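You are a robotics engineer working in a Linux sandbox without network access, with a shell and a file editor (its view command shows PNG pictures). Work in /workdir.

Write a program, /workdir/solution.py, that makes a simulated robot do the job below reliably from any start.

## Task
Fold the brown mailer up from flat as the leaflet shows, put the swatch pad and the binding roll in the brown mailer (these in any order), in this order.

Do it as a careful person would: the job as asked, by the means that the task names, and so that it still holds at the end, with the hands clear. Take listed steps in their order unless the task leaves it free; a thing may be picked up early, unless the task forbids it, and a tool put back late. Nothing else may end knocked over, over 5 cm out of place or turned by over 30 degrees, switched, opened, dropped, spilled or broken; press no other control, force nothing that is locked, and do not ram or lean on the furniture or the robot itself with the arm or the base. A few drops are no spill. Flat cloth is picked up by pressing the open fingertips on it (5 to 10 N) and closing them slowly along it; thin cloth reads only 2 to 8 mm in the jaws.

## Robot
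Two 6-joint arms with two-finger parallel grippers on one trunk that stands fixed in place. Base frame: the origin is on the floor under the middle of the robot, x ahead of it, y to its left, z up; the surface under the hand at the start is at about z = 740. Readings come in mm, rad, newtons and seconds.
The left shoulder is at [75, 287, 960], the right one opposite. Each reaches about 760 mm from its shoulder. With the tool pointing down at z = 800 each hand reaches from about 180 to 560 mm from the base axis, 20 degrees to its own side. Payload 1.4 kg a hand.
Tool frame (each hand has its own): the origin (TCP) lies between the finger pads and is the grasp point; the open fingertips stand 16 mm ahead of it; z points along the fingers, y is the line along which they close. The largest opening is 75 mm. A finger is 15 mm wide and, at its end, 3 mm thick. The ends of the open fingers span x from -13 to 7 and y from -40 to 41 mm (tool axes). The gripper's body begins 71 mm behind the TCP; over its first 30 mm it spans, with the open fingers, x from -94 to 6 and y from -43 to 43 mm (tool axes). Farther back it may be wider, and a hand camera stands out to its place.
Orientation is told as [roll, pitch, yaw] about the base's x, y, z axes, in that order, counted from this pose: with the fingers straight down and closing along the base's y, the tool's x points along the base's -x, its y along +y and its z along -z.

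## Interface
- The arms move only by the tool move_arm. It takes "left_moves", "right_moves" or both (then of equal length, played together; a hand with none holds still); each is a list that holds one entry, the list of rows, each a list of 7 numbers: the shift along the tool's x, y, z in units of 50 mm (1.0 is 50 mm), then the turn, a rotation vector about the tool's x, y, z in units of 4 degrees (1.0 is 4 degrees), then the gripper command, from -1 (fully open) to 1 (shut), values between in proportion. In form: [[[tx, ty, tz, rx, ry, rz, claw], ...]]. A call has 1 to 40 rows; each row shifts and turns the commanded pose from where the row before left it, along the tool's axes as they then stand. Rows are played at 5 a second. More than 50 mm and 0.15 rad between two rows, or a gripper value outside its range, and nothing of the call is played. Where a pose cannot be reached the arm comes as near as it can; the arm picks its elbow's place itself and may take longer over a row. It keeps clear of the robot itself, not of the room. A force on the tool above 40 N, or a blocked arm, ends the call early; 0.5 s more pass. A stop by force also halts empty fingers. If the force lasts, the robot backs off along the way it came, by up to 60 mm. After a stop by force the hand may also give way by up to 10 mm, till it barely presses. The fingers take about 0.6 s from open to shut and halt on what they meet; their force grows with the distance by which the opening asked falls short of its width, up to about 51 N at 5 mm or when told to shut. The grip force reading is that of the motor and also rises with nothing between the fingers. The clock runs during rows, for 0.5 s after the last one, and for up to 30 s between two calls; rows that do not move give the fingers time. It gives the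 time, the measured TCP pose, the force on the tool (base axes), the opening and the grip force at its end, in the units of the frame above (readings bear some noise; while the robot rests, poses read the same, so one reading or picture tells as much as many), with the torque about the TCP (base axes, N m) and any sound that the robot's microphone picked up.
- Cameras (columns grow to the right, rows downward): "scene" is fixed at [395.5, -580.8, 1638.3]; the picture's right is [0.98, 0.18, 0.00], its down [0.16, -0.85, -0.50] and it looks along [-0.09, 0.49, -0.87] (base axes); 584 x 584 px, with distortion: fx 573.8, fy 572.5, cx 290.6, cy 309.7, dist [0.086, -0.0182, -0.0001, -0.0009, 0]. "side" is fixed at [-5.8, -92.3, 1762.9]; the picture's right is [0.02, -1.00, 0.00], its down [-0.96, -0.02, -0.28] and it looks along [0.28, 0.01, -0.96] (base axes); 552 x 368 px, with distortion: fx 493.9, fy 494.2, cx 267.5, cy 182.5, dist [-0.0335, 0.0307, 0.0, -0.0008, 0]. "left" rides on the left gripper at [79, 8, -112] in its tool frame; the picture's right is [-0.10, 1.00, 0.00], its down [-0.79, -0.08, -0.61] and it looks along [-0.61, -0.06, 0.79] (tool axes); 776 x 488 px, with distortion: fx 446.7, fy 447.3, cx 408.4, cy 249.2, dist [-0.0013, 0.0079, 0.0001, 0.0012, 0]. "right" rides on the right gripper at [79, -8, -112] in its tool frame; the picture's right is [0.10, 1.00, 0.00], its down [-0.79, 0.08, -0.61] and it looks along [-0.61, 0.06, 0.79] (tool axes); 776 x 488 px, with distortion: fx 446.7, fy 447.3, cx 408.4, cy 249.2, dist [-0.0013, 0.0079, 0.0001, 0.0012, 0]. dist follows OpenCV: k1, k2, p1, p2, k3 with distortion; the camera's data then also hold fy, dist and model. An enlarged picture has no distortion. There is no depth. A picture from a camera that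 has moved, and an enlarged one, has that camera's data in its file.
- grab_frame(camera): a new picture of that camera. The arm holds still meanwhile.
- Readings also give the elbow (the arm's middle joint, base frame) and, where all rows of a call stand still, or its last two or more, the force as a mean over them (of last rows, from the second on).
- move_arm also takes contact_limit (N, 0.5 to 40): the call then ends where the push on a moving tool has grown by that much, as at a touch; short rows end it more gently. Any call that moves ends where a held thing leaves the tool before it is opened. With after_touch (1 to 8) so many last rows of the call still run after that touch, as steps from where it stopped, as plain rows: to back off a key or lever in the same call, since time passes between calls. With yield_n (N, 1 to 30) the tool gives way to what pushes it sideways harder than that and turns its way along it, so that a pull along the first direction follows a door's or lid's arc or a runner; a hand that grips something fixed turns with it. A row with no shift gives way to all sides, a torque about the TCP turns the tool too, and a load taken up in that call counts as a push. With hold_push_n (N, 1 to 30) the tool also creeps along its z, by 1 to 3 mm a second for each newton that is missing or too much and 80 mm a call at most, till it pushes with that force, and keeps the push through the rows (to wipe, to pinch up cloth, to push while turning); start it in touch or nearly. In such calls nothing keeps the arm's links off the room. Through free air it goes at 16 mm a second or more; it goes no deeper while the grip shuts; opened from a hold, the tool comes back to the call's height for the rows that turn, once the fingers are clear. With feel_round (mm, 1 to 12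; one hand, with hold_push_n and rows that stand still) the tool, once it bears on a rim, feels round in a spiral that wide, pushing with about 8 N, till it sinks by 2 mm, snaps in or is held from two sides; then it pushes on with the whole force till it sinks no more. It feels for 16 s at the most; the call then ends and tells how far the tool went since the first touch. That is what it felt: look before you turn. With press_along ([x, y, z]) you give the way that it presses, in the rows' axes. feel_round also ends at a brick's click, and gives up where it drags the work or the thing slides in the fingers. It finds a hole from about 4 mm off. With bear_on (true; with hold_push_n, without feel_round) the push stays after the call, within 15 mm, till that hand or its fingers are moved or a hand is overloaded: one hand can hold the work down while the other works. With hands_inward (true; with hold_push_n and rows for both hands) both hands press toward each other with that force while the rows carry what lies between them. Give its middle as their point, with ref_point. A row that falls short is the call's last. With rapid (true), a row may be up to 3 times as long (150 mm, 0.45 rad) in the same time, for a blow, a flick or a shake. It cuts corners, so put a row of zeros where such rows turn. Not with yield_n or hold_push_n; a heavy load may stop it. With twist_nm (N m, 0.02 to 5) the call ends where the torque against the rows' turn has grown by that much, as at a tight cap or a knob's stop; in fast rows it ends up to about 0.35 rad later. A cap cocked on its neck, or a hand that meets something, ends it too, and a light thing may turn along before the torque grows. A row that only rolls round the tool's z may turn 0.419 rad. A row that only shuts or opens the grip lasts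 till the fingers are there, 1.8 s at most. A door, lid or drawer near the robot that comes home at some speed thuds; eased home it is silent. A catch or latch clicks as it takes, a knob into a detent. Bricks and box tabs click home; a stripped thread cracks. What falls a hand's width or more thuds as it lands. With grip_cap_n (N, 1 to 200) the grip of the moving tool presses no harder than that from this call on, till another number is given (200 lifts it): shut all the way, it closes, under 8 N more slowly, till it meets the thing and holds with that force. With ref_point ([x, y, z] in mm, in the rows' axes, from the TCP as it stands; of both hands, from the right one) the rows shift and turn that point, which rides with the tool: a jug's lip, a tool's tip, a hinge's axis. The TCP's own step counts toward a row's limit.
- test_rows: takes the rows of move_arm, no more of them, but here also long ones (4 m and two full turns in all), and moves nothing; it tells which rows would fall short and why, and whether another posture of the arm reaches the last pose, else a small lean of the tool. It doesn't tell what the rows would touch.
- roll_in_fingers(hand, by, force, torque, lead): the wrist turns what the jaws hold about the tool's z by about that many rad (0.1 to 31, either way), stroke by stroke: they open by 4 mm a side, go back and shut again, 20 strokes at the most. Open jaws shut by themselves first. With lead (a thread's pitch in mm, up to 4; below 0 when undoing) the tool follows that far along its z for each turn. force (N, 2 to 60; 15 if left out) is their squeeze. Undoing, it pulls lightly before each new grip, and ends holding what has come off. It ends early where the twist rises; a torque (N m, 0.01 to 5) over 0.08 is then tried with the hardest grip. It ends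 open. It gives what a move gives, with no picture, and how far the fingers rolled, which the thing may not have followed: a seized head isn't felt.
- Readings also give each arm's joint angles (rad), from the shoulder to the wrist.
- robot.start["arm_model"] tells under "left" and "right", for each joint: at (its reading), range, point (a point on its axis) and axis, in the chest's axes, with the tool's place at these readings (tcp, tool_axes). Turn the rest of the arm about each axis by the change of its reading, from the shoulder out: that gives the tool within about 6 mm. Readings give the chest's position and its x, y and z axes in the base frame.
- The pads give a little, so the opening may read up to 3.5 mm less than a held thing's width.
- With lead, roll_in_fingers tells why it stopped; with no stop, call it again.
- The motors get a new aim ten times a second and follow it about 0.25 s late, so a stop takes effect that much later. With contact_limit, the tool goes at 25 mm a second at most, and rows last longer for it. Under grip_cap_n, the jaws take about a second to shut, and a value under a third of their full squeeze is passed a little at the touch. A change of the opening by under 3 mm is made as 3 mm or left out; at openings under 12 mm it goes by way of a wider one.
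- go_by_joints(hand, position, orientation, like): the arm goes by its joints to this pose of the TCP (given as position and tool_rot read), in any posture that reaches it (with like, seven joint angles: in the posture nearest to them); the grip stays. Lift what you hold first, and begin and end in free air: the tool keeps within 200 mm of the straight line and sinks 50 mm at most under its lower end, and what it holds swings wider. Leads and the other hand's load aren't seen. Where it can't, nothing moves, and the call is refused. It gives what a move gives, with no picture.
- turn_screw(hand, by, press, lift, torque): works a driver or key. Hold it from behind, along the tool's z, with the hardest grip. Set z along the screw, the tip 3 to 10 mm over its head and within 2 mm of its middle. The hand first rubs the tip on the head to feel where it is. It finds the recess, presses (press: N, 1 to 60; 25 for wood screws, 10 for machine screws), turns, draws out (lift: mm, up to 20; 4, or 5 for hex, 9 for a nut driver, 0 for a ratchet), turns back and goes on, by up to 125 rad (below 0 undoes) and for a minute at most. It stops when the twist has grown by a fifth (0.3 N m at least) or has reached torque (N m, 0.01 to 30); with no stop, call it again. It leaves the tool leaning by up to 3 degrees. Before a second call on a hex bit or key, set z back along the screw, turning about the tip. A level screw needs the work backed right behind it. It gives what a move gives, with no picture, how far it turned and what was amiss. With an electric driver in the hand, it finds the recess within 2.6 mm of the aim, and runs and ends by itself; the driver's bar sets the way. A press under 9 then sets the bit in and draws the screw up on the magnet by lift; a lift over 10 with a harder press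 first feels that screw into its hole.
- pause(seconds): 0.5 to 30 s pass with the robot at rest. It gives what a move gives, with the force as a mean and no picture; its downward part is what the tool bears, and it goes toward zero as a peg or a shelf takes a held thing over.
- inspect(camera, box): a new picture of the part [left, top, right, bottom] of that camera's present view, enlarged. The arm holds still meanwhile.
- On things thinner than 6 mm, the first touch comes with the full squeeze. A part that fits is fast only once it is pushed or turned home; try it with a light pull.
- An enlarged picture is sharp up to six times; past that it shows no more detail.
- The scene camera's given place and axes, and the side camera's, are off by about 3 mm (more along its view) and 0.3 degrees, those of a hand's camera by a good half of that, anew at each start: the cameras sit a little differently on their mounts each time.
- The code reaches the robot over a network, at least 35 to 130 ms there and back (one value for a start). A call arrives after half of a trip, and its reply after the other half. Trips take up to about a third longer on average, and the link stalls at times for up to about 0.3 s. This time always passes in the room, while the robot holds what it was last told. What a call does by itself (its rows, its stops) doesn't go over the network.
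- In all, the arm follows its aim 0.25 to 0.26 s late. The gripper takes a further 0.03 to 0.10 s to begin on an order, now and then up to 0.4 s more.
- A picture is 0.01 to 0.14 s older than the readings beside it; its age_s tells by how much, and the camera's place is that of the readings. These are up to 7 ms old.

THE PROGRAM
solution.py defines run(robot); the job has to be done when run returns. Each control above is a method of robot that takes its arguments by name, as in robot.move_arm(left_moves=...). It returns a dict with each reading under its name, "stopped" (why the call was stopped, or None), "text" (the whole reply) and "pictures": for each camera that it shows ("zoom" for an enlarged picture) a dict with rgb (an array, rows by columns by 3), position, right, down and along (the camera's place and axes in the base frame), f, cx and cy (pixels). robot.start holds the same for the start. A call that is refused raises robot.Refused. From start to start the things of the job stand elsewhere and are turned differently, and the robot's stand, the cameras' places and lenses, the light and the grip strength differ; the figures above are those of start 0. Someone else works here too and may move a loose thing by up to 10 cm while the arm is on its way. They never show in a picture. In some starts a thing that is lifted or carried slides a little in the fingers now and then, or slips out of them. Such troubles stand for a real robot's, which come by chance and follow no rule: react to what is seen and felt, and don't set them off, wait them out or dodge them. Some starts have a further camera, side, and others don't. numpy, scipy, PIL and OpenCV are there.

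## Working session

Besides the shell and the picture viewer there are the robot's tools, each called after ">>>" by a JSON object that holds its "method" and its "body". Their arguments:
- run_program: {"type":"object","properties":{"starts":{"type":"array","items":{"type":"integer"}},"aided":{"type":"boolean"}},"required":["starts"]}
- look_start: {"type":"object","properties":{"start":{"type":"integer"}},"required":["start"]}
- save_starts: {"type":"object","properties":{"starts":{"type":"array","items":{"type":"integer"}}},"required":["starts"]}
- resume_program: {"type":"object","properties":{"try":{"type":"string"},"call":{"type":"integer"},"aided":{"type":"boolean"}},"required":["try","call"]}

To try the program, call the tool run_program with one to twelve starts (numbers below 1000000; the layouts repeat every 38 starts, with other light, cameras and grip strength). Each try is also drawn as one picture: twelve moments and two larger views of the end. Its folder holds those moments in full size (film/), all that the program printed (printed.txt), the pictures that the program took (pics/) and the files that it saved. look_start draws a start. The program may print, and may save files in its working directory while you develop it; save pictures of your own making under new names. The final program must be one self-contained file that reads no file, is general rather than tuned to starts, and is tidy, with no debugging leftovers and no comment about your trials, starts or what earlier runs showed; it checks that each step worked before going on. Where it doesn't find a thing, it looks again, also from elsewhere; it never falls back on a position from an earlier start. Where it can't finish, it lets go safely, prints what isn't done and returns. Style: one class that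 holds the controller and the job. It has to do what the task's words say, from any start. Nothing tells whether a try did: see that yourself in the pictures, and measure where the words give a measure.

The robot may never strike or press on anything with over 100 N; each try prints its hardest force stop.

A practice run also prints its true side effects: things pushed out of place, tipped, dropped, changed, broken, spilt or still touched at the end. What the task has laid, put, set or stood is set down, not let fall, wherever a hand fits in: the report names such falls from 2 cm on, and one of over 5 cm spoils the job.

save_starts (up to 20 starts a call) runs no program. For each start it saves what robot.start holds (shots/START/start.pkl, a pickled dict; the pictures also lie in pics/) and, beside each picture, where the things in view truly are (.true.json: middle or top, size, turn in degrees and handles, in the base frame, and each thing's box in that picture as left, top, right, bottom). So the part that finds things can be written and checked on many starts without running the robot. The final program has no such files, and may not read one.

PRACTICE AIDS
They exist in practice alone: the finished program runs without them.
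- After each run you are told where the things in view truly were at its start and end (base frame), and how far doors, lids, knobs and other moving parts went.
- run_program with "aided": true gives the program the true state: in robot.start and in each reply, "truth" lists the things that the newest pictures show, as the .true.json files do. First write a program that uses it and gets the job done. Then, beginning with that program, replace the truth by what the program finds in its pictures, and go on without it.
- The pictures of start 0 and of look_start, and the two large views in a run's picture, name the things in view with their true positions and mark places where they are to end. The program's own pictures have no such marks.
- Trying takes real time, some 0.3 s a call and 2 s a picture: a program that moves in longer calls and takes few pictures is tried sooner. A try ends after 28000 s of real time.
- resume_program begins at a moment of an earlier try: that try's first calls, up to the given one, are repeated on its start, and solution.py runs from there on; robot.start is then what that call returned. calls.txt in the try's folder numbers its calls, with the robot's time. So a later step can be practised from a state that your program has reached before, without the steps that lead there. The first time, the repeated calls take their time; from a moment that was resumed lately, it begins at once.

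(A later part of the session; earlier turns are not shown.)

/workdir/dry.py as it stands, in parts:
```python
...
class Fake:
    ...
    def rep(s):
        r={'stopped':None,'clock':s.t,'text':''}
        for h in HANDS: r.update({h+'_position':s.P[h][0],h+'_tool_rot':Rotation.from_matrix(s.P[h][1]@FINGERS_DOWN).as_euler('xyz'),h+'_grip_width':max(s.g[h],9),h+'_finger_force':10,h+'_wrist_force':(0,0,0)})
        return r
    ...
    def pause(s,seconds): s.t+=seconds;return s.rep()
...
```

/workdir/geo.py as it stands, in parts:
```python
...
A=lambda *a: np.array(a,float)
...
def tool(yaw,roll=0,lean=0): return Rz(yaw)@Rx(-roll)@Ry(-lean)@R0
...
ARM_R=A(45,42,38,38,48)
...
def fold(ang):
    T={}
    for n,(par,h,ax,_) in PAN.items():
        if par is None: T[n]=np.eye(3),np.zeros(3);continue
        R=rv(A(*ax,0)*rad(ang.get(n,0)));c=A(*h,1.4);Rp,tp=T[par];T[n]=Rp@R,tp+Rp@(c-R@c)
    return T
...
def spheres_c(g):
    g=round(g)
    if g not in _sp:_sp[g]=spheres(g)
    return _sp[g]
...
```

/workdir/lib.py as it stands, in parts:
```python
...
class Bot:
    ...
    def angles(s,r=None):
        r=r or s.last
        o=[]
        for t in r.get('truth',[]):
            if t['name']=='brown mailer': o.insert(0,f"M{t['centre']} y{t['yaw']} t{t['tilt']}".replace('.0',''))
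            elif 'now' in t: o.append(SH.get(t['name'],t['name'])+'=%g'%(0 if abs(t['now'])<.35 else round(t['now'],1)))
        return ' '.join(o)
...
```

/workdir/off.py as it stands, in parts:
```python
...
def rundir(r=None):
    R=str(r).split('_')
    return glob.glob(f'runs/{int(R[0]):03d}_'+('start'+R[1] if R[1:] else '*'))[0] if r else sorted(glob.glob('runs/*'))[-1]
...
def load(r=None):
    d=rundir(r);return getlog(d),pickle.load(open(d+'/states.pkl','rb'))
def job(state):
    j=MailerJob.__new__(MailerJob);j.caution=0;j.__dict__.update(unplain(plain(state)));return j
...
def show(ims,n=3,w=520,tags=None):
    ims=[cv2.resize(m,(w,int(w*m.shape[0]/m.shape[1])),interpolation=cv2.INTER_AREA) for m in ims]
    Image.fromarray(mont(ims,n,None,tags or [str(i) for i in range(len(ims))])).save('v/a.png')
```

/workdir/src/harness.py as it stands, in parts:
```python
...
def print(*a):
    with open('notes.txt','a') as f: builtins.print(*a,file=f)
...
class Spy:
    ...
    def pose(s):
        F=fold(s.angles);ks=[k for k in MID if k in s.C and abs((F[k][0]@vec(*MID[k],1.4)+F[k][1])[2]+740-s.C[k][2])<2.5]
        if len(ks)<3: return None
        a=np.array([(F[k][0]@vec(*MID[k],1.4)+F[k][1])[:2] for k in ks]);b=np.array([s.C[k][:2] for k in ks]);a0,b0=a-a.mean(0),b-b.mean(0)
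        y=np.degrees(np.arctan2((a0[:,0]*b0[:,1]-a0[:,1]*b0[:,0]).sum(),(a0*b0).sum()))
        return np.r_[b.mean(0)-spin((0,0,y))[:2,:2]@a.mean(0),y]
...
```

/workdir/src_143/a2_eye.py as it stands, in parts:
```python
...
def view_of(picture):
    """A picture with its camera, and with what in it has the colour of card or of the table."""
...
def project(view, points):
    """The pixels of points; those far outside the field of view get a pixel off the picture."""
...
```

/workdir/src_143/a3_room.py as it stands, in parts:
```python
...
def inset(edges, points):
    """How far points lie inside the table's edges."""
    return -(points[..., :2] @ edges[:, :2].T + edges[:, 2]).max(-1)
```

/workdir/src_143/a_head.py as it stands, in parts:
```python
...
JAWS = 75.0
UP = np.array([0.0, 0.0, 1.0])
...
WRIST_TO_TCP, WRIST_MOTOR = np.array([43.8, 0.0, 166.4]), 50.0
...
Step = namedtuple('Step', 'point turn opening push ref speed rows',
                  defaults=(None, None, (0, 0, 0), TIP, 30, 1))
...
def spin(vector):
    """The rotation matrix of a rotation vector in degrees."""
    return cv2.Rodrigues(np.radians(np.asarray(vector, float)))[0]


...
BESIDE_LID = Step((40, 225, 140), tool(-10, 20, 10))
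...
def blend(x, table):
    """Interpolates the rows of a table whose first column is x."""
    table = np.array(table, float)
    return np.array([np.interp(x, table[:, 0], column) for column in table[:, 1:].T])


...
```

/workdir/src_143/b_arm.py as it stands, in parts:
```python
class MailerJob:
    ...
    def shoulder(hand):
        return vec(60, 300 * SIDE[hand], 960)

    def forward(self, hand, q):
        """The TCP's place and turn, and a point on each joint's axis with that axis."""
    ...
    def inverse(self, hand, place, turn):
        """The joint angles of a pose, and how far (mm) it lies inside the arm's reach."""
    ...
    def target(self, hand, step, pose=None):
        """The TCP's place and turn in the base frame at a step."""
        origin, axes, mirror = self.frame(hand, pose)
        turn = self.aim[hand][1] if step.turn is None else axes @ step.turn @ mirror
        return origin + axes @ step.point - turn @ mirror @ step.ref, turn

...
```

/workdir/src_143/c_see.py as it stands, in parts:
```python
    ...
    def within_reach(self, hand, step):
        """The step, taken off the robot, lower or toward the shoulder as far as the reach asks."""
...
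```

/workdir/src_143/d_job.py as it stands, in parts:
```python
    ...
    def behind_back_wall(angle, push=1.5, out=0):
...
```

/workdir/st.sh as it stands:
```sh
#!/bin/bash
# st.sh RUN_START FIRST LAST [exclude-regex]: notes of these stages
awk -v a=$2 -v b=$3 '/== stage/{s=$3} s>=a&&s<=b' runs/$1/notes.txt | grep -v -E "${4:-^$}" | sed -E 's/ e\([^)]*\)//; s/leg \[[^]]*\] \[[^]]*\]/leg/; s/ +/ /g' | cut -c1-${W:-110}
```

View /workdir/v/a.png

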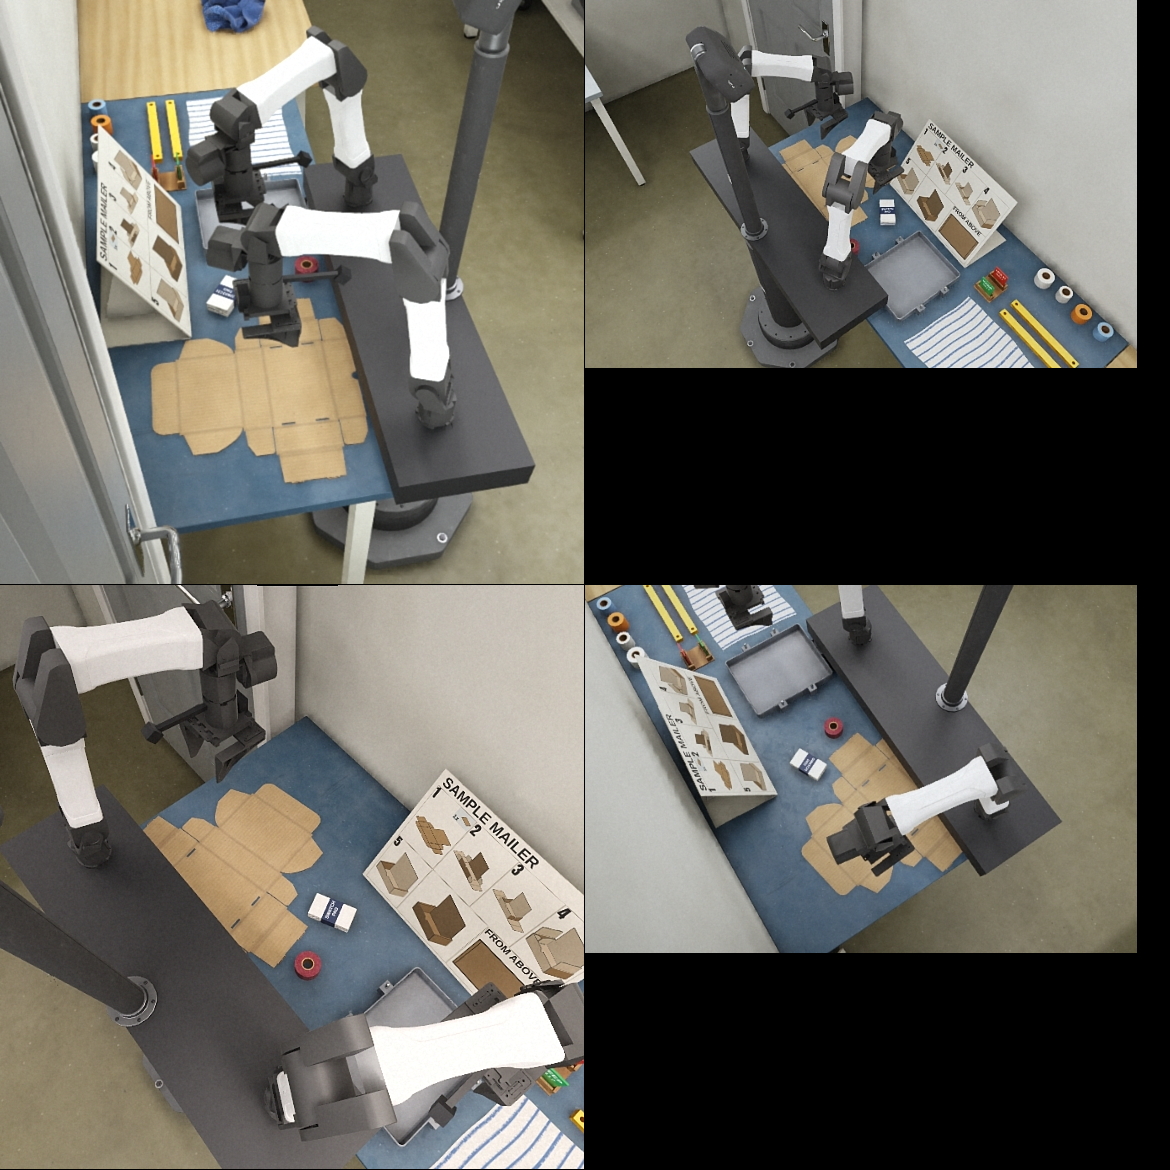

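```bash
cd /workdir; cat > t140.py <<'EOF'
exec(open('off.py').read())
seen=set()
for d in sorted(glob.glob('runs/1[2-4][0-9]_*'))[::-1]:
    n=int(d.split('start')[1])%38
    try: S=pickle.load(open(d+'/states.pkl','rb'))
    except: continue
    if n in seen or 2 not in S: continue
    seen.add(n);j=job(S[2])
    xs=np.arange(400,900,5.);far=[xs[inset(j.table,np.c_[xs,0*xs+y])>0].max(initial=0) for y in (0,150,300)]
    ys=np.arange(100,700,5.);left=ys[inset(j.table,np.c_[0*ys+450,ys])>0].max()
    out=[]
    for st in (j.behind_back_wall(72,0,48),j.behind_back_wall(72,0),j.behind_back_wall(55,0,48),j.behind_back_wall(90,0)):
        p,t=j.target('left',st);fl=p-t@WRIST_TO_TCP;o=(fl-j.shoulder('left'))*(1,1,0);out.append((fl+25*o/np.linalg.norm(o)).round().astype(int).tolist())
    print(n,d[5:],j.pose.round(),'far',far,'left',left,out[0],out[2])
EOF
python3 t140.py | sort -n; cat t67.py | head -60
```

```text
0 124_start0 [386. 126.   6.] far [np.float64(690.0), np.float64(690.0), np.float64(690.0)] left 365.0 [493, 429, 988] [489, 426, 923]
1 132_start1 [422. 157.  12.] far [np.float64(845.0), np.float64(850.0), np.float64(850.0)] left 425.0 [494, 471, 988] [491, 467, 923]
2 134_start2 [417. 137.  10.] far [np.float64(745.0), np.float64(790.0), np.float64(790.0)] left 385.0 [505, 446, 988] [502, 442, 923]
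3 134_start3 [417. 156.  11.] far [np.float64(825.0), np.float64(825.0), np.float64(820.0)] left 440.0 [496, 467, 988] [493, 464, 923]
4 134_start4 [427. 175.  13.] far [np.float64(765.0), np.float64(790.0), np.float64(790.0)] left 425.0 [494, 490, 988] [491, 486, 923]
5 124_start5 [414. 126.   9.] far [np.float64(840.0), np.float64(840.0), np.float64(830.0)] left 370.0 [503, 434, 988] [500, 431, 923]
6 141_start44 [410. 125.   8.] far [np.float64(785.0), np.float64(795.0), np.float64(795.0)] left 415.0 [507, 431, 988] [504, 427, 923]
7 133_start7 [427. 214.  17.] far [np.float64(735.0), np.float64(795.0), np.float64(800.0)] left 510.0 [472, 534, 988] [469, 529, 923]
8 136_start8 [389. 127.   8.] far [np.float64(690.0), np.float64(690.0), np.float64(690.0)] left 370.0 [484, 435, 988] [480, 431, 923]
9 141_start47 [423. 137.  16.] far [np.float64(775.0), np.float64(775.0), np.float64(770.0)] left 390.0 [477, 452, 988] [474, 447, 923]
10 140_start10 [417. 169.   8.] far [np.float64(850.0), np.float64(850.0), np.float64(820.0)] left 415.0 [514, 477, 988] [510, 474, 923]
11 123_start11 [413. 216.   9.] far [np.float64(690.0), np.float64(750.0), np.float64(750.0)] left 515.0 [502, 528, 988] [498, 525, 923]
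12 134_start12 [417. 168.   7.] far [np.float64(745.0), np.float64(785.0), np.float64(785.0)] left 465.0 [517, 475, 988] [514, 471, 923]
13 123_start13 [419.  63.   6.] far [np.float64(840.0), np.float64(840.0), np.float64(830.0)] left 310.0 [528, 363, 988] [525, 359, 923]
14 134_start14 [403. 161.  11.] far [np.float64(730.0), np.float64(730.0), np.float64(730.0)] left 425.0 [483, 473, 988] [479, 469, 923]
15 141_start53 [416. 163.   9.] far [np.float64(780.0), np.float64(780.0), np.float64(780.0)] left 420.0 [506, 473, 988] [503, 469, 923]
16 138_start16 [415. 198.   9.] far [np.float64(730.0), np.float64(790.0), np.float64(790.0)] left 495.0 [506, 509, 988] [502, 505, 923]
17 145_start55 [406. 197.   8.] far [np.float64(740.0), np.float64(780.0), np.float64(780.0)] left 490.0 [500, 507, 988] [496, 503, 923]
18 143_start56 [385. 115.   4.] far [np.float64(685.0), np.float64(685.0), np.float64(685.0)] left 370.0 [501, 415, 988] [497, 412, 923]
19 143_start57 [412. 113.  14.] far [np.float64(775.0), np.float64(775.0), np.float64(770.0)] left 370.0 [479, 425, 988] [476, 421, 923]
20 124_start20 [420. 201.  11.] far [np.float64(770.0), np.float64(850.0), np.float64(850.0)] left 510.0 [497, 515, 988] [494, 511, 923]
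21 134_start21 [414. 215.  10.] far [np.float64(755.0), np.float64(830.0), np.float64(830.0)] left 525.0 [498, 528, 988] [494, 524, 923]
22 124_start22 [415. 171.  12.] far [np.float64(805.0), np.float64(850.0), np.float64(850.0)] left 450.0 [492, 484, 988] [489, 480, 923]
23 143_start61 [422. 136.   7.] far [np.float64(780.0), np.float64(780.0), np.float64(775.0)] left 385.0 [521, 442, 988] [518, 438, 923]
24 142_start62 [415. 169.   7.] far [np.float64(795.0), np.float64(835.0), np.float64(835.0)] left 465.0 [518, 476, 988] [514, 472, 923]
25 141_start63 [421. 126.   9.] far [np.float64(820.0), np.float64(820.0), np.float64(800.0)] left 370.0 [511, 434, 988] [507, 430, 923]
26 134_start26 [417. 197.   9.] far [np.float64(715.0), np.float64(735.0), np.float64(735.0)] left 475.0 [505, 508, 988] [502, 505, 923]
27 141_start65 [420. 235.  12.] far [np.float64(660.0), np.float64(725.0), np.float64(725.0)] left 540.0 [492, 551, 988] [489, 547, 923]
28 124_start28 [382. 169.  11.] far [np.float64(685.0), np.float64(690.0), np.float64(690.0)] left 410.0 [463, 481, 988] [459, 478, 923]
29 141_start67 [412.  78.   8.] far [np.float64(735.0), np.float64(735.0), np.float64(735.0)] left 320.0 [509, 382, 988] [505, 378, 923]
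30 141_start68 [418.  75.  10.] far [np.float64(785.0), np.float64(785.0), np.float64(765.0)] left 320.0 [504, 382, 988] [501, 378, 923]
31 123_start31 [416.  62.  10.] far [np.float64(780.0), np.float64(780.0), np.float64(780.0)] left 315.0 [502, 368, 988] [499, 364, 923]
32 143_start70 [420. 212.   7.] far [np.float64(750.0), np.float64(820.0), np.float64(825.0)] left 460.0 [520, 521, 988] [516, 518, 923]
33 143_start71 [409. 192.  13.] far [np.float64(760.0), np.float64(795.0), np.float64(795.0)] left 470.0 [475, 507, 988] [472, 504, 923]
34 143_start72 [422. 157.  11.] far [np.float64(840.0), np.float64(845.0), np.float64(845.0)] left 415.0 [499, 469, 988] [496, 465, 923]
35 143_start73 [416. 175.   9.] far [np.float64(770.0), np.float64(785.0), np.float64(785.0)] left 420.0 [507, 485, 988] [503, 481, 923]
36 143_start74 [380. 124.   9.] far [np.float64(670.0), np.float64(670.0), np.float64(665.0)] left 390.0 [473, 432, 988] [470, 428, 923]
37 143_start75 [421. 154.  10.] far [np.float64(735.0), np.float64(735.0), np.float64(730.0)] left 435.0 [508, 464, 988] [505, 460, 923]
import sys;A=sys.argv;sys.argv=['x']
exec(open('dry.py').read().split("if __name__")[0].replace("exec(src)","exec(src.replace('if room < 0 or too_near > 30:','if 0:'))"))
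for pose,tray in eval(A[1]):
    j=Dry(30,pose)
    for h in HANDS: j.park(h)
    j.rec=[]
    for st in j.stages()[2:21]: st()
    w={}
    for (a,b,c),v in check(j,tray,lim=dict(ik=12,slab=0,hands=12,card=6,board=15,tray=10,wall=10,door=20)).items():
        k=(a.replace('<bend','').replace('follow<',''),b,c);w[k]=min(w.get(k,v),v)
    print(pose,tray,'; '.join(f'{a} {b} {c} {v[0]:.0f} {v[1]}' for (a,b,c),v in w.items()))
```

```bash
cd /workdir; grep -n -i "door" dry.py | cut -c1-300; cat > t141.py <<'EOF'
exec(open('off.py').read())
import os
ims=[]
for n in range(38):
    s=pickle.load(open(f'shots/{n}/start.pkl','rb'))
    ims.append(s['pictures']['scene']['rgb'])
show(ims,8,230)
s=pickle.load(open('shots/18/start.pkl','rb'))
def ray(v,px):
    r=least_squares(lambda d:project(v,v.position+1000*(v.axes[2]+d[0]*v.axes[0]+d[1]*v.axes[1]))-px,[0,0]).x
    d=v.axes[2]+r[0]*v.axes[0]+r[1]*v.axes[1];return v.position,d/np.linalg.norm(d)
a=ray(view_of(s['pictures']['scene']),(172,536));b=ray(view_of(s['pictures']['side']),(231,38))
t=np.linalg.lstsq(np.c_[a[1],-b[1]],b[0]-a[0],rcond=None)[0];print(a[0]+t[0]*a[1],b[0]+t[1]*b[1])
EOF
python3 t141.py
```

```text
62:            v['tray']=box((tray[0]-140,tray[1]-135,740),(tray[0]+125,tray[1]+118,795));v['wall']=(tray[0]+411-C[:,0]-rr).min();v['door']=min(box((tray[0]+283,tray[1]+780,0),(2000,2000,2000)),box((tray[0]+240,tray[1]+895,985),(2000,tray[1]+1030,1020)))
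[ 544.6  533.2 1008.3] [ 559.2  527.7 1012. ]
```

View /workdir/v/a.png

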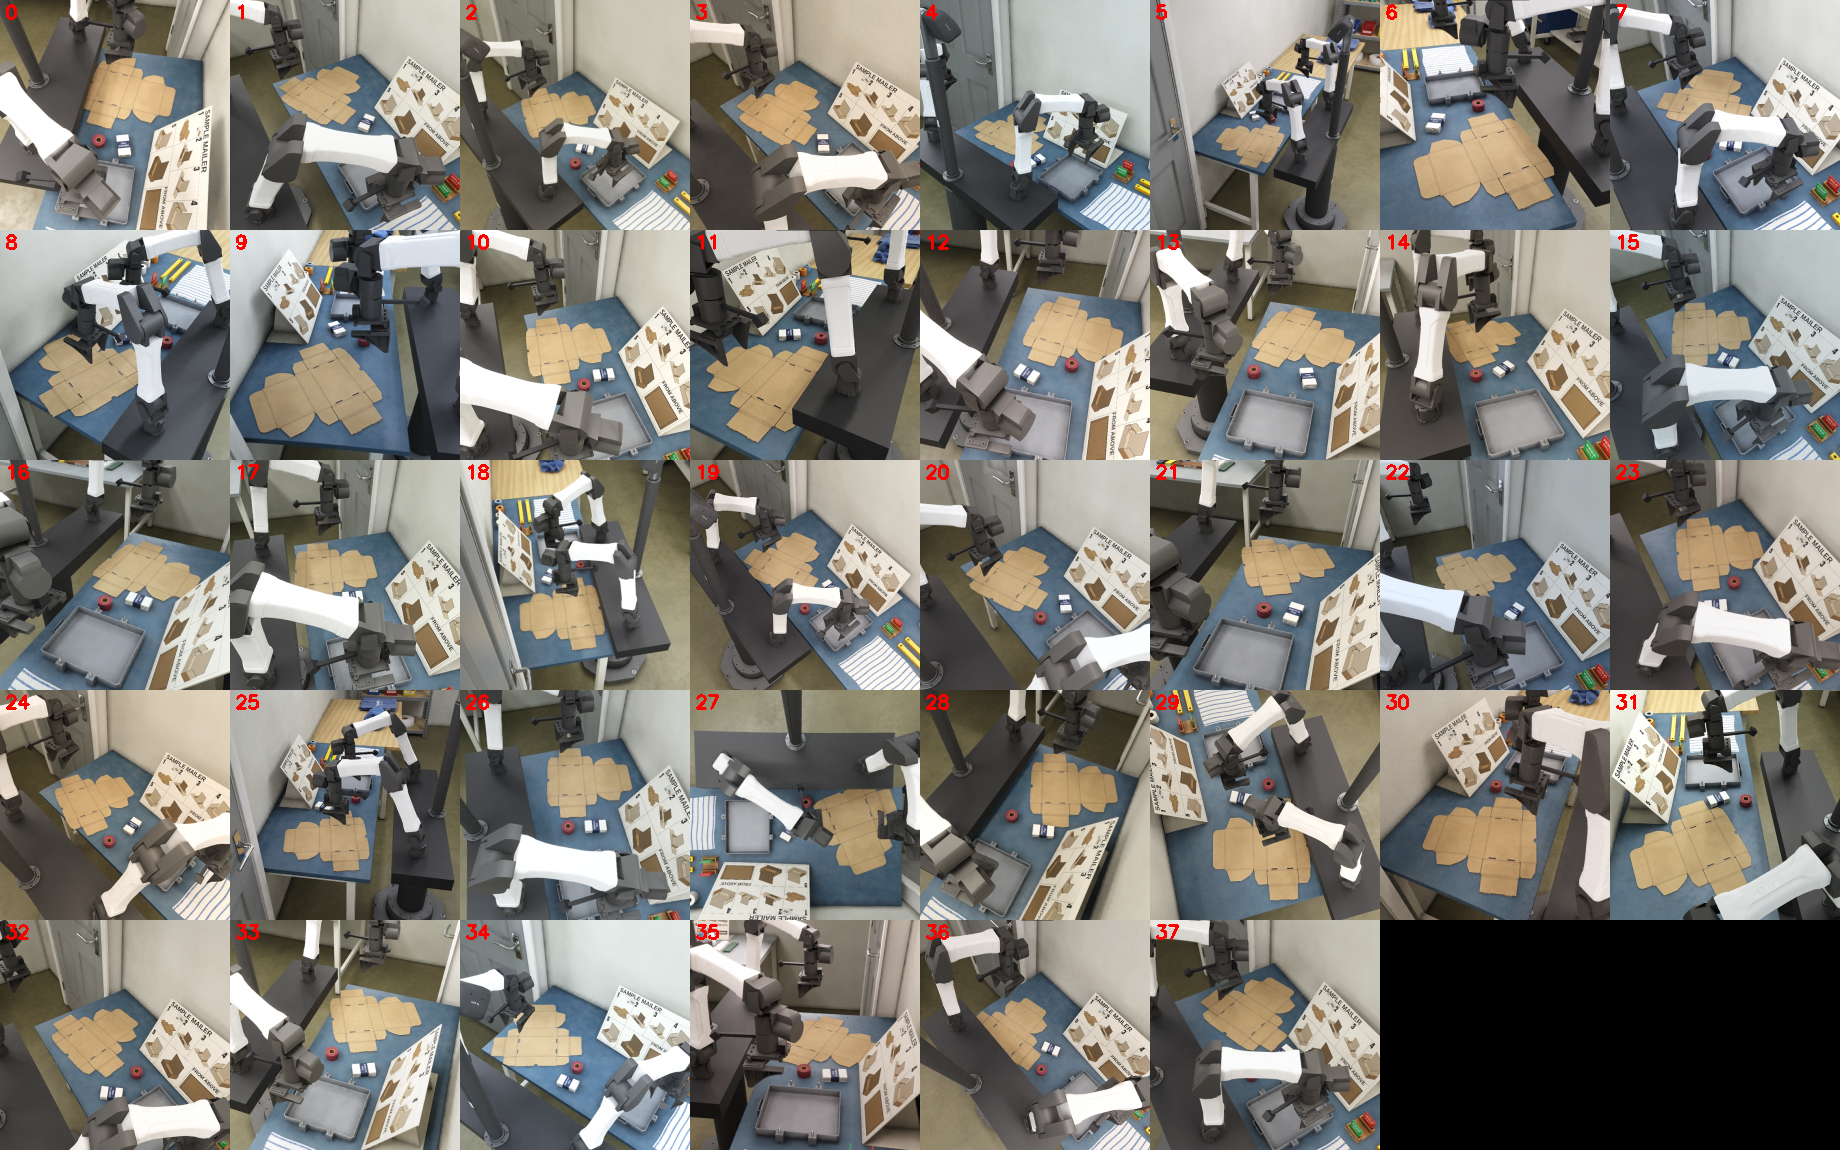

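```bash
cd /workdir; cat > t142.py <<'EOF'
exec(open('off.py').read())
for r in ('143_74','141_56','124_0','136_8','124_28'):
    S=pickle.load(open(rundir(r)+'/states.pkl','rb'))
    if 12 not in S: continue
    j=job(S[12]);print(r,j.pose,j.angles.get('back'),j.errors['left'][:6], 'gauge',S[12]['gauge'][1]-S[12]['gauge'][0])
    for nm,st in (('beside',j.within_reach('left',BESIDE_LID)),('72,48',j.behind_back_wall(72,0,48)),('72',j.behind_back_wall(72,0)),('80',j.behind_back_wall(80,0)),('75,62',j.behind_back_wall(75,0,62)),('55,48',j.behind_back_wall(55,0,48)),('90',j.behind_back_wall(90,0))):
        p,t=j.target('left',st);q=j.inverse('left',p,t)[0];P=j.forward('left',q)[2]
        print(' ',nm,st.point.round(),'elbow',P[2].round(),'wrist',P[3].round(),'flange',P[4].round(),np.degrees(q).round())
EOF
python3 t142.py; W=150 ./st.sh 141_start56 12 12 | cut -c1-200 | head; ls runs/143_start74/film | head -20; grep -n "79[0-9]\.\|78[4-9]\." runs/143_start74/calls.txt
```

```text
143_74 [392.7 130.6   8.3] 94.83135827869165 [ 2.9 -0.6  1.8  4.5 -2.2  1.3] gauge [-19.1   3.9   2.1]
  beside [ 40. 225. 140.] elbow [ 181.  342. 1201.] wrist [ 410.  422. 1130.] flange [ 413.  423. 1056.] [ 19.  24.  96.  57. -22. -19.]
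  72,48 [135. 155. 116.] elbow [ 228.  354. 1172.] wrist [ 443.  424. 1059.] flange [463. 430. 988.] [ 18.  36.  94.  32. -41.  25.]
  72 [135. 107. 116.] elbow [ 226.  334. 1178.] wrist [ 443.  377. 1057.] flange [470. 383. 988.] [ 11.  34.  98.  25. -38.  33.]
  80 [114. 105. 123.] elbow [ 220.  326. 1183.] wrist [ 447.  363. 1080.] flange [ 468.  367. 1009.] [  9.  33.  95.  35. -34.  25.]
  75,62 [127. 168. 119.] elbow [ 227.  358. 1172.] wrist [ 445.  433. 1068.] flange [461. 439. 997.] [ 19.  37.  92.  38. -39.  20.]
  55,48 [182. 156.  66.] elbow [ 246.  359. 1158.] wrist [418. 414. 983.] flange [460. 427. 923.] [ 18.  41. 106.  -4. -37.  50.]
  90 [ 82. 102. 127.] elbow [ 206.  315. 1192.] wrist [ 440.  339. 1100.] flange [ 456.  340. 1028.] [  6.  29.  96.  42. -28.  17.]
141_56 [396.4 125.1   5.5] 79.61691351797202 [-0.   0.   1.3 -1.5  0.4  0.8] gauge [-2.6 -0.  -0.1]
  beside [ 40. 225. 140.] elbow [ 195.  342. 1194.] wrist [ 428.  415. 1130.] flange [ 431.  416. 1056.] [ 17.  27.  91.  59. -22. -20.]
  72,48 [135. 155. 116.] elbow [ 241.  352. 1164.] wrist [ 461.  415. 1059.] flange [482. 421. 988.] [ 16.  40.  89.  35. -41.  24.]
  72 [135. 107. 116.] elbow [ 237.  330. 1170.] wrist [ 459.  369. 1057.] flange [486. 373. 988.] [ 10.  37.  93.  28. -39.  32.]
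  80 [114. 105. 123.] elbow [ 231.  323. 1175.] wrist [ 463.  354. 1080.] flange [ 483.  357. 1009.] [  8.  35.  90.  38. -34.  24.]
  75,62 [127. 168. 119.] elbow [ 240.  356. 1163.] wrist [ 464.  425. 1069.] flange [480. 429. 997.] [ 17.  40.  86.  41. -40.  19.]
  55,48 [182. 156.  66.] elbow [ 255.  355. 1151.] wrist [436. 406. 983.] flange [478. 418. 923.] [ 16.  44. 102.  -1. -38.  49.]
  90 [ 82. 102. 127.] elbow [ 217.  312. 1185.] wrist [ 454.  330. 1100.] flange [ 470.  331. 1028.] [  4.  31.  92.  45. -28.  16.]
124_0 [393.9 127.4   6.3] 79.22658948913296 [-0.6 -0.3  0.4 -1.7 -0.2 -0.5] gauge [-0.  -4.3 -0.5]
  beside [ 40. 225. 140.] elbow [ 190.  342. 1197.] wrist [ 422.  418. 1130.] flange [ 424.  419. 1056.] [ 18.  26.  93.  59. -22. -19.]
  72,48 [135. 155. 116.] elbow [ 236.  353. 1167.] wrist [ 455.  418. 1059.] flange [475. 424. 988.] [ 17.  38.  91.  34. -41.  24.]
  72 [135. 107. 116.] elbow [ 233.  332. 1173.] wrist [ 453.  372. 1057.] flange [480. 377. 988.] [ 10.  36.  95.  27. -39.  32.]
  80 [114. 105. 123.] elbow [ 227.  324. 1178.] wrist [ 457.  358. 1080.] flange [ 478.  361. 1009.] [  8.  34.  92.  37. -34.  24.]
  75,62 [127. 168. 119.] elbow [ 236.  357. 1166.] wrist [ 457.  428. 1069.] flange [473. 433. 997.] [ 18.  39.  88.  40. -39.  19.]
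  55,48 [182. 156.  66.] elbow [ 252.  356. 1153.] wrist [430. 409. 983.] flange [471. 421. 923.] [ 16.  43. 103.  -2. -38.  49.]
  90 [ 82. 102. 127.] elbow [ 213.  313. 1188.] wrist [ 449.  333. 1100.] flange [ 464.  335. 1028.] [  5.  30.  94.  44. -28.  16.]
124_28 [397.9 177.4   9.5] 77.0090223499826 [-1.1  1.2  0.5 -1.6  0.3  1.5] gauge [ 1.1 -9.4 -1. ]
  beside [ 40. 225. 140.] elbow [ 191.  363. 1192.] wrist [ 411.  470. 1130.] flange [ 412.  470. 1056.] [ 26.  28.  90.  61. -22. -24.]
  72,48 [135. 155. 116.] elbow [ 235.  378. 1161.] wrist [ 447.  472. 1060.] flange [462. 478. 988.] [ 24.  41.  87.  40. -42.  19.]
  72 [135. 107. 116.] elbow [ 232.  355. 1169.] wrist [ 448.  424. 1058.] flange [470. 431. 988.] [ 18.  38.  92.  32. -40.  27.]
  80 [114. 105. 123.] elbow [ 227.  347. 1175.] wrist [ 452.  410. 1081.] flange [ 468.  415. 1009.] [ 16.  35.  90.  41. -35.  19.]
  75,62 [127. 168. 119.] elbow [ 235.  382. 1159.] wrist [ 448.  481. 1069.] flange [460. 487. 997.] [ 25.  41.  84.  45. -40.  14.]
  55,48 [182. 156.  66.] elbow [ 247.  382. 1149.] wrist [422. 459. 985.] flange [459. 475. 923.] [ 24.  44. 100.   3. -40.  45.]
  90 [ 82. 102. 127.] elbow [ 213.  334. 1186.] wrist [ 444.  385. 1101.] flange [ 456.  388. 1028.] [ 13.  31.  92.  47. -29.  11.]
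== stage 12 at 741.7
[745] look55 n76 a0.92 back:80/78: l(-50,205,134) F(0,0,1) g0/42 
[754] TROUBLE a move ended early (stopped in row 4 (left hand): the arm was blocked; the commanded pose is now the measured one): l(130,137,114) F(-2,
[766] true: r(-70,222,150) F(-2,1,0) g50/0 back=78 M[-13 -8 0] 
[769] true: l(-69,221,148) F(3,1,0) g0/42 M[-13 -8 0] 
[770] look56 n141 a0.99 : l(-61,228,150) F(-1,0,0) g0/42 
[780] hold: r(21,35,10) F(-4,4,20) g50/0 
[781] hold: r(21,34,11) F(-2,4,24) g50/0 
[784] look57 n74 a0.92 back:80/78: l(-52,203,135) F(0,0,1) g0/42 
[794] leg: l(72,97,118) F(7,4,5) g0/42 back=86 Lw=14 lid=8 
00_0s.png
01_65s.png
02_117s.png
03_147s.png
04_213s.png
05_300s.png
06_432s.png
07_595s.png
08_818s.png
09_958s.png
10_1119s.png
11_1295s.png
414:414 784.2 s move_arm
415:415 784.2 s grab_frame
416:416 788.8 s move_arm
417:417 791.5 s move_arm
418:418 792.9 s move_arm
419:419 794.1 s move_arm
420:420 795.1 s move_arm
421:421 796.4 s move_arm
422:422 797.8 s move_arm
423:423 799.5 s move_arm
```

```bash
cd /workdir; cat dry.py | cut -c1-260
```

```text
import sys,pickle,inspect
src=''.join(open('src/'+f).read() for f in('a_head.py','a2_eye.py','a3_room.py','b_arm.py','c_see.py','d_job.py','e_pack.py'));exec(src)
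import geo
np.set_printoptions(precision=0,suppress=True,linewidth=200)
SHORT={'front':'F','back':'B','lid':'lid','tuck':'tk'}
for s in HANDS:
    for n,k in(('outer','O'),('top','T'),('inner','I'),('front ear','fe'),('back ear','be'),('wing','w')): SHORT[f'{s} {n}']=s[0].upper()+k
def frames():
    f=sys._getframe(1)
    while f: yield type('F',(),{'function':f.f_code.co_name});f=f.f_back
class Fake:
    def __init__(s,start):
        s.start=start;s.P={h:(vec(*start[h+'_position']),Rotation.from_euler('xyz',start[h+'_tool_rot']).as_matrix()@FINGERS_DOWN) for h in HANDS};s.g={h:75 for h in HANDS};s.t=0
    def rep(s):
        r={'stopped':None,'clock':s.t,'text':''}
        for h in HANDS: r.update({h+'_position':s.P[h][0],h+'_tool_rot':Rotation.from_matrix(s.P[h][1]@FINGERS_DOWN).as_euler('xyz'),h+'_grip_width':max(s.g[h],9),h+'_finger_force':10,h+'_wrist_force':(0,0,0)})
        return r
    def move_arm(s,**k):
        for h in HANDS:
            for r in k.get(h+'_moves',[[]])[0]:
                assert np.linalg.norm(r[:3])<=1 and np.linalg.norm(r[3:6])*4<=8.59
                p,R=s.P[h];s.P[h]=p+R@r[:3]*50,R@spin(vec(*r[3:6])*4);s.g[h]=(1-r[6])*37.5
        s.t+=.7+.2*max(len(v[0]) for n,v in k.items() if 'moves' in n);return s.rep()
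    def pause(s,seconds): s.t+=seconds;return s.rep()
class Dry(MailerJob):
    def __init__(s,k,pose):
        super().__init__(Fake(pickle.load(open(f'shots/{k}/start.pkl','rb'))));s.pose=vec(*pose);s.rec=[];s.free=False
    def true_pose(s,h): return s.aim[h] if h in s.aim else super().true_pose(h)
    def look(s,hand,*a,**k):
        s.rec[-1]['look']=hand;s.angles['front']=min(s.angles.get('front',0),80)
    def width(s,h): return max(s.opening[h]+10*(sys._getframe(1).f_code.co_name=='feel_for_rim')+13*(sys._getframe(1).f_code.co_name=='crease_wall' and s.opening[h]<43),9)
    def find_things(s,*a): pass
    def clear_way(s,*a): pass
    def press_side(s,*a): super().press_side(*a);s.clicks+=2
    def hold(s,*a,**k): s.free=False;super().hold(*a,**k)
    def near_home(s): return True
    def land(s,*a): super().land(*a);return 0
    def persist(s,st,*a): s.clicks=0;st()
    def bend(s,*a): s.touch_up(*a)
    def touch_up(s,hand,action,c,least,hold=None):
        s.angles.setdefault(c,0)
        if hold: s.hold(OTHER[hand],hold)
        s.review(hand,c);action(hand,c);s.review(hand,c)
    def swing(s,h,st):
        s.free=True;r=super().swing(h,st);s.free=False;return r
    def row(s,h,*a):
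        r=super().row(h,*a);fn=[f.function for f in frames() if f.function not in('row','swing','straight','move','travel','<listcomp>','<dictcomp>','<lambda>','<module>')][:2] or ['-']
        s.rec.append(dict(h=h,P={x:s.aim[x] for x in HANDS},g=dict(s.opening),an=dict(s.angles),free=s.free,fn=fn[0]+'<'+fn[-1],pose=s.pose.copy()));return r
def spheres(j,h,P,g):
    q,m=j.inverse(h,*P);_,_,pts,ax=j.forward(h,q);S=geo.spheres_c(g);J4,el=pts[3],pts[2]
    return np.vstack([P[0]+S[:,:3]@P[1].T,pts[4]+25*ax[4],J4,(2*J4+el)/3,(J4+2*el)/3,el]),np.r_[S[:,3],geo.ARM_R],m
def check(j,tray=None,verbose=True,lim=dict(ik=12,slab=15,hands=15,card=12,board=20,tray=10,wall=20)):
    worst={}
    for r in j.rec:
        h=r['h'];C,rr,m=spheres(j,h,r['P'][h],r['g'][h]);o='left' if h=='right' else 'right';C2,r2,_=spheres(j,o,r['P'][o],r['g'][o])
        box=lambda lo,hi:(np.linalg.norm(np.maximum(np.maximum(vec(*lo)-C,C-vec(*hi)),0),axis=1)-rr).min()
        v=dict(ik=m,slab=(lambda H:np.maximum(H[:,0]-CHEST_FRONT,H[:,2]-CHEST_TOP).min())(r['P'][h][0]+HAND_HULL@r['P'][h][1].T),hands=(np.linalg.norm(C[:,None]-C2,axis=2)-rr[:,None]-r2).min())
        if r['free']:
            L=(C-(r['pose'][0],r['pose'][1],740))@spin((0,0,r['pose'][2]));t,_=geo.tree({SHORT[k]:a for k,a in r['an'].items()});v['card']=min((t.query(L)[0]-rr).min(),(L[:,2]-rr).min())
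        if tray is not None:
            d=np.stack([((tray[0]+195+.5*(C[:,2]-740))-C[:,0])*.894,C[:,1]-tray[1]-340,C[:,2]-1010],1);v['board']=(np.where((d>0).any(1),np.linalg.norm(np.maximum(d,0),axis=1),d.max(1))-rr).min()
            v['tray']=box((tray[0]-140,tray[1]-135,740),(tray[0]+125,tray[1]+118,795));v['wall']=(tray[0]+411-C[:,0]-rr).min();v['door']=min(box((tray[0]+283,tray[1]+780,0),(2000,2000,2000)),box((tray[0]+240,tray[1]+895,985),(2000,tray[1]+1030,1020)))
        for k,x in v.items():
            if x<lim.get(k,20): key=(r['fn'],h[0],k);worst[key]=min(worst.get(key,(99,'')),(x,str(((r['P'][h][0]+16*r['P'][h][1][:,2]-(r['pose'][0],r['pose'][1],740))@spin((0,0,r['pose'][2]))).round().astype(int).tolist()).replace(' ','')+'FM'[not r['free']]))
    return worst
if __name__=='__main__':
    for pose in eval(sys.argv[1]):
        j=Dry(30,pose)
        try:
            for h in HANDS: j.park(h)
            j.rec=[]
            for st in j.stages()[2:18]: st()
        except Trouble as e: print(e,j.rec[-1]['fn'])
        print(pose,round(j.robot.t),'; '.join(f'{a} {b} {c} {v[0]:.0f} {v[1]}' for (a,b,c),v in check(j).items()))
```

```bash
cd /workdir; grep -n ARM_R geo.py | head -3; python3 - <<'EOF'
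import re
s=open('dry.py').read()
s=s.replace("pts[4]+25*ax[4],J4,","pts[4]+25*ax[4],pts[4]+65*ax[4],J4,").replace("np.r_[S[:,3],geo.ARM_R]","np.r_[S[:,3],geo.ARM_R[0],28,geo.ARM_R[1:]]")
s=s.replace("def pause(s,seconds)","def go_by_joints(s,**k): return s.rep()\n    def pause(s,seconds)")
open('dry.py','w').write(s)
s=open('t67.py').read().replace("lim=dict(ik=12,slab=0,hands=12,card=6,board=15,tray=10,wall=10,door=20)","lim=dict(ik=12,slab=-10,hands=8,card=3,board=15,tray=10,wall=10,door=25)")
open('t67.py','w').write(s)
EOF
time python3 t67.py "[((400,126,6),(289,-385))]" | tr ';' '\n'
```

```text
26:ARM_R=A(45,42,38,38,48)
87:    C=np.concatenate([p[:,None]+np.einsum('nij,nkj->nki',R,S[...,:3]),(arm-o)@M],1);r=np.r_[S[0,:,3],ARM_R]
(400, 126, 6) (289, -385) lift_lid<touch_up l door -10 [199,163,116]F
 land<land l door -10 [200,163,105]M
 push_back_wall<raise_back_wall l door -12 [183,156,63]F
 leave_back_wall<raise_back_wall l door -3 [127,117,119]M
 fold_ear<touch_up r board -3 [112,-127,41]M
 fold_ear r board -0 [105,-134,41]M
 push_back_wall<square_back_wall l door -2 [135,117,116]M
 leave_back_wall<square_back_wall l door -3 [127,117,119]M
real	0m19.330s
user	0m19.242s
sys	0m0.269s
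```

```bash
cd /workdir; cat > t143.py <<'EOF'
exec(open('off.py').read())
ims=[]
for n,c,tray,box in ((36,'scene',(289,-385),(60,0,400,260)),(18,'scene',(289,-385),(0,300,340,560)),(18,'side',(289,-385),(140,0,340,153)),(3,'scene',(439,-335),(0,0,340,260))):
    s=pickle.load(open(f'shots/{n}/start.pkl','rb'));p=s['pictures'][c];v=view_of(p)
    k=900/(box[2]-box[0]);im=cv2.resize(p['rgb'][box[1]:box[3],box[0]:box[2]],None,fx=k,fy=k,interpolation=cv2.INTER_CUBIC)[:680].copy()
    def line(a,b,col):
        P=project(v,np.linspace(a,b,12))
        for q in (P-box[:2])*k:
            if abs(q).max()<3000: cv2.circle(im,(int(q[0]),int(q[1])),3,col,-1)
    x,y=tray[0]+283,tray[1]+780
    line((x,y,740),(x,y,1290),(255,0,0));line((x,y,1000),(x,y+220,1000),(255,0,0));line((x,y,1000),(x+128,y,1000),(0,255,0));line((x,y,740),(x+128,y,740),(0,255,0))
    ims.append(im)
show(ims,2,800)
EOF
python3 t143.py
```

```text
(no output)
```

View /workdir/v/a.png

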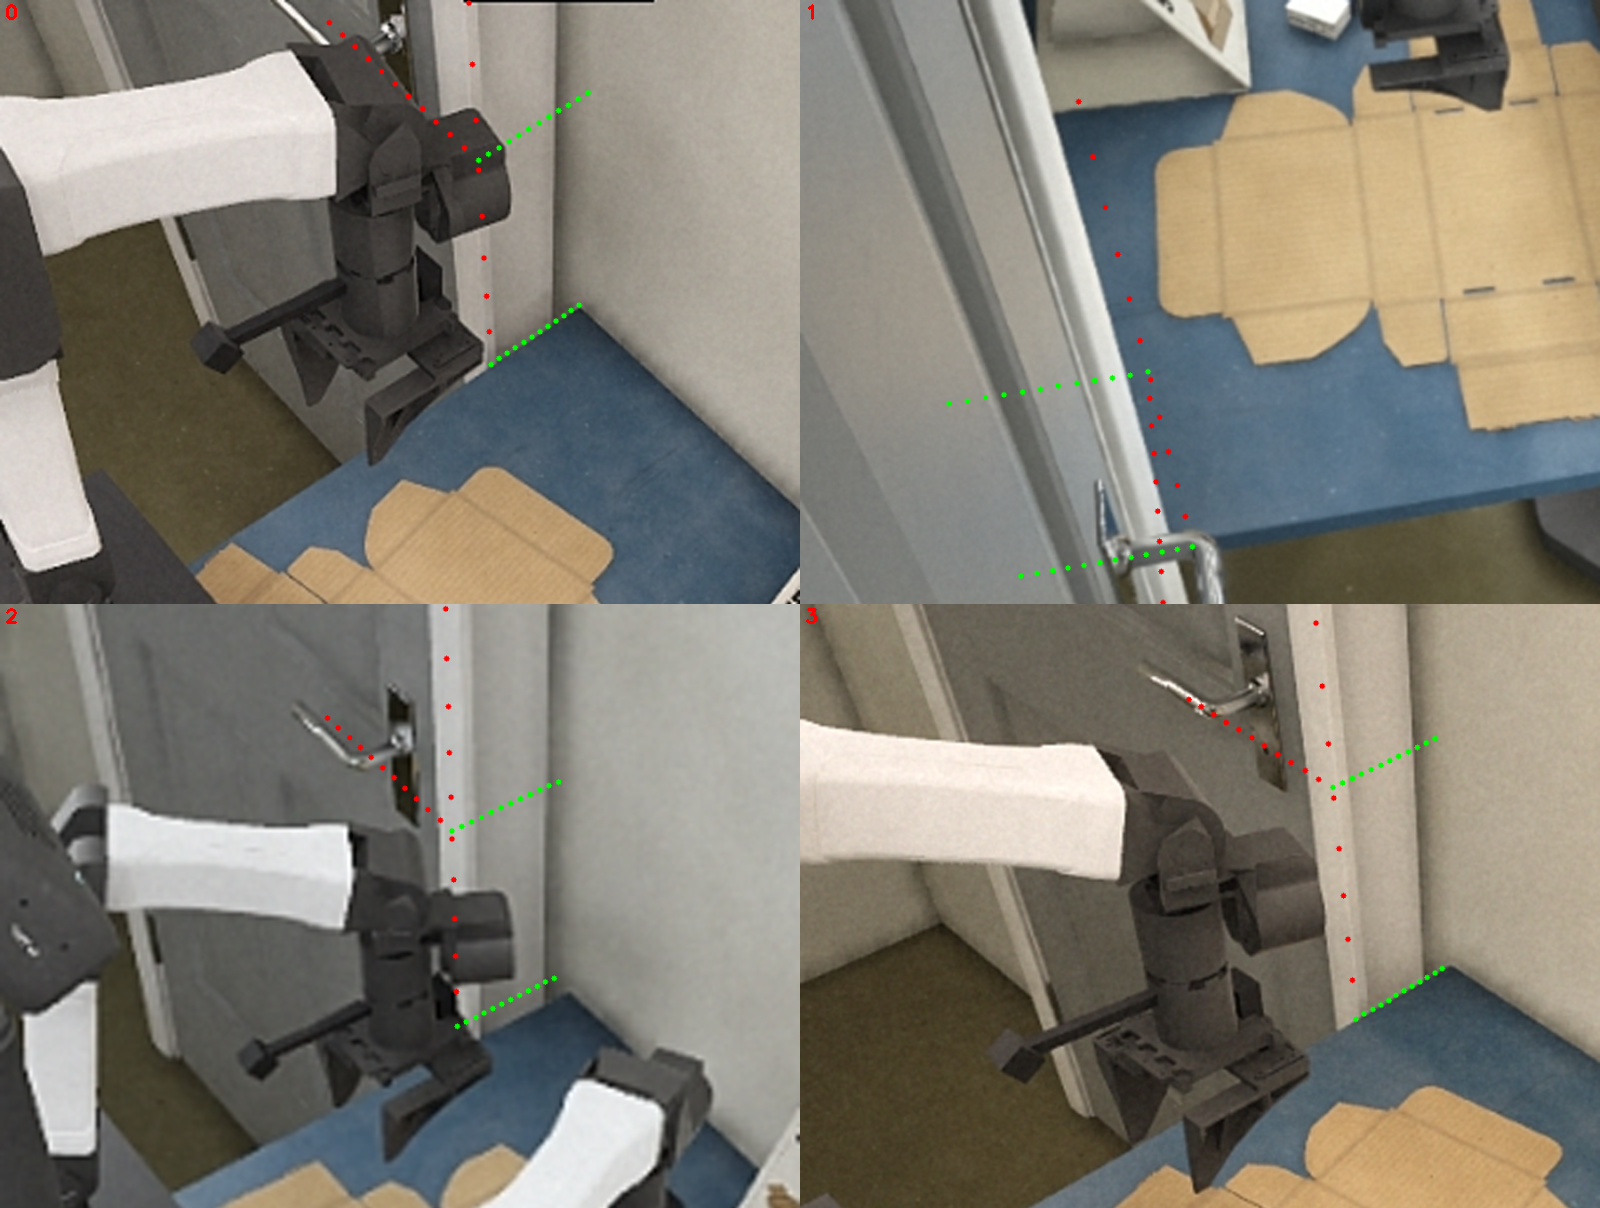

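```bash
cd /workdir; cat > t144.py <<'EOF'
exec(open('off.py').read())
import geo
def door(j,st,dx=0):
    p,t=j.target('left',st);q,m=j.inverse('left',p,t);_,_,P,A=j.forward('left',q)
    a=A[4];e1=np.cross(a,UP);e1/=np.linalg.norm(e1);e2=np.cross(a,e1)
    M=np.array([P[4]+L*a+29*(np.cos(w)*e1+np.sin(w)*e2) for L in (40,70,100) for w in np.arange(0,6.28,.4)])
    S=geo.spheres_c(st.opening or 0);C=p+S[:,:3]@t.T
    f=lambda C:np.where((C[:,0]>575)&(C[:,1]>395),-np.minimum(C[:,0]-575,C[:,1]-395),np.hypot(np.maximum(575-C[:,0],0),np.maximum(395-C[:,1],0)))
    return f'motor {f(M).min():.0f} hand {(f(C)-S[:,3]).min():.0f} ik {m:.0f} tip {st.point.round()}'
if __name__=='__main__':
  S=pickle.load(open(rundir('143_74')+'/states.pkl','rb'))
  for k in (4,5,12):
    j=job(S[k]);j.pose=j.pose-(S[k]['gauge'][1]-S[k]['gauge'][0]);print(k,j.pose,j.angles['back'])
    def under(angle, push=2, out=0, above=0):
        yaw, roll, twist = blend(angle, [(10, 57, 68, 10), (35, 44, 76, 25), (50, 32, 75, 38),(70, 20, 68, 52), (90, 14, 62, 65), (120, 15, 62, 72)])
        turn, shift = fold({'back': angle})['back']
        return Step(turn @ (183 - out / 2, 142 + out, 0) + shift + above * UP,tool(yaw, roll) @ spin((0, 0, twist)), JAWS, push * turn[:, 2],(5.5, JAWS / 2, -24), 12)
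    if k==4:
        for a in ((9.5,0,50,80),(9.5,0,48),(9.5,),(35,),(50,),(70,),(90,),(55,0,55)): print('  under',a,door(j,under(*a)))
    else:
        for a in ((55,0,48),(55,0),(62,0,48),(72,0,48),(72,0,24),(72,0),(80,0),(75,0,62),(90,0)): print('  behind',a,door(j,j.behind_back_wall(*a)))
        print('  beside',door(j,j.within_reach('left',BESIDE_LID)))
EOF
python3 t144.py
```

```text
4 [397.3 121.2   5.8] 10.64324835334
  under (9.5, 0, 50, 80) motor 51 hand -3 ik 167 tip [157. 192.  96.]
  under (9.5, 0, 48) motor 50 hand -2 ik 137 tip [158. 190.  16.]
  under (9.5,) motor 27 hand 9 ik 140 tip [182. 142.  20.]
  under (35,) motor 45 hand 21 ik 131 tip [162. 142.  69.]
  under (50,) motor 38 hand 41 ik 97 tip [142. 142.  92.]
  under (70,) motor 36 hand 80 ik 85 tip [106. 142. 113.]
  under (90,) motor 73 hand 127 ik 97 tip [ 65. 142. 120.]
  under (55, 0, 55) motor 47 hand 23 ik 71 tip [118. 197.  76.]
5 [395.8 121.3   5.8] 60.988649585865524
  behind (55, 0, 48) motor 3 hand -5 ik 148 tip [182. 156.  66.]
  behind (55, 0) motor 4 hand 25 ik 157 tip [182. 108.  66.]
  behind (62, 0, 48) motor -6 hand 1 ik 129 tip [166. 156.  89.]
  behind (72, 0, 48) motor -8 hand 16 ik 110 tip [135. 155. 116.]
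  behind (72, 0, 24) motor -10 hand 22 ik 117 tip [135. 131. 116.]
  behind (72, 0) motor -5 hand 36 ik 122 tip [135. 107. 116.]
  behind (80, 0) motor 2 hand 52 ik 114 tip [114. 105. 123.]
  behind (75, 0, 62) motor -6 hand 16 ik 103 tip [127. 168. 119.]
  behind (90, 0) motor 34 hand 78 ik 117 tip [ 82. 102. 127.]
  beside motor 42 hand 80 ik 103 tip [ 40. 225. 140.]
12 [411.8 126.7   6.2] 94.83135827869165
  behind (55, 0, 48) motor -11 hand -14 ik 133 tip [182. 156.  66.]
  behind (55, 0) motor -5 hand 11 ik 142 tip [182. 108.  66.]
  behind (62, 0, 48) motor -20 hand -13 ik 114 tip [166. 156.  89.]
  behind (72, 0, 48) motor -22 hand 1 ik 96 tip [135. 155. 116.]
  behind (72, 0, 24) motor -22 hand 7 ik 102 tip [135. 131. 116.]
  behind (72, 0) motor -19 hand 23 ik 107 tip [135. 107. 116.]
  behind (80, 0) motor -6 hand 38 ik 99 tip [114. 105. 123.]
  behind (75, 0, 62) motor -20 hand 1 ik 88 tip [127. 168. 119.]
  behind (90, 0) motor 25 hand 64 ik 103 tip [ 82. 102. 127.]
  beside motor 28 hand 66 ik 97 tip [ 40. 225. 140.]
```

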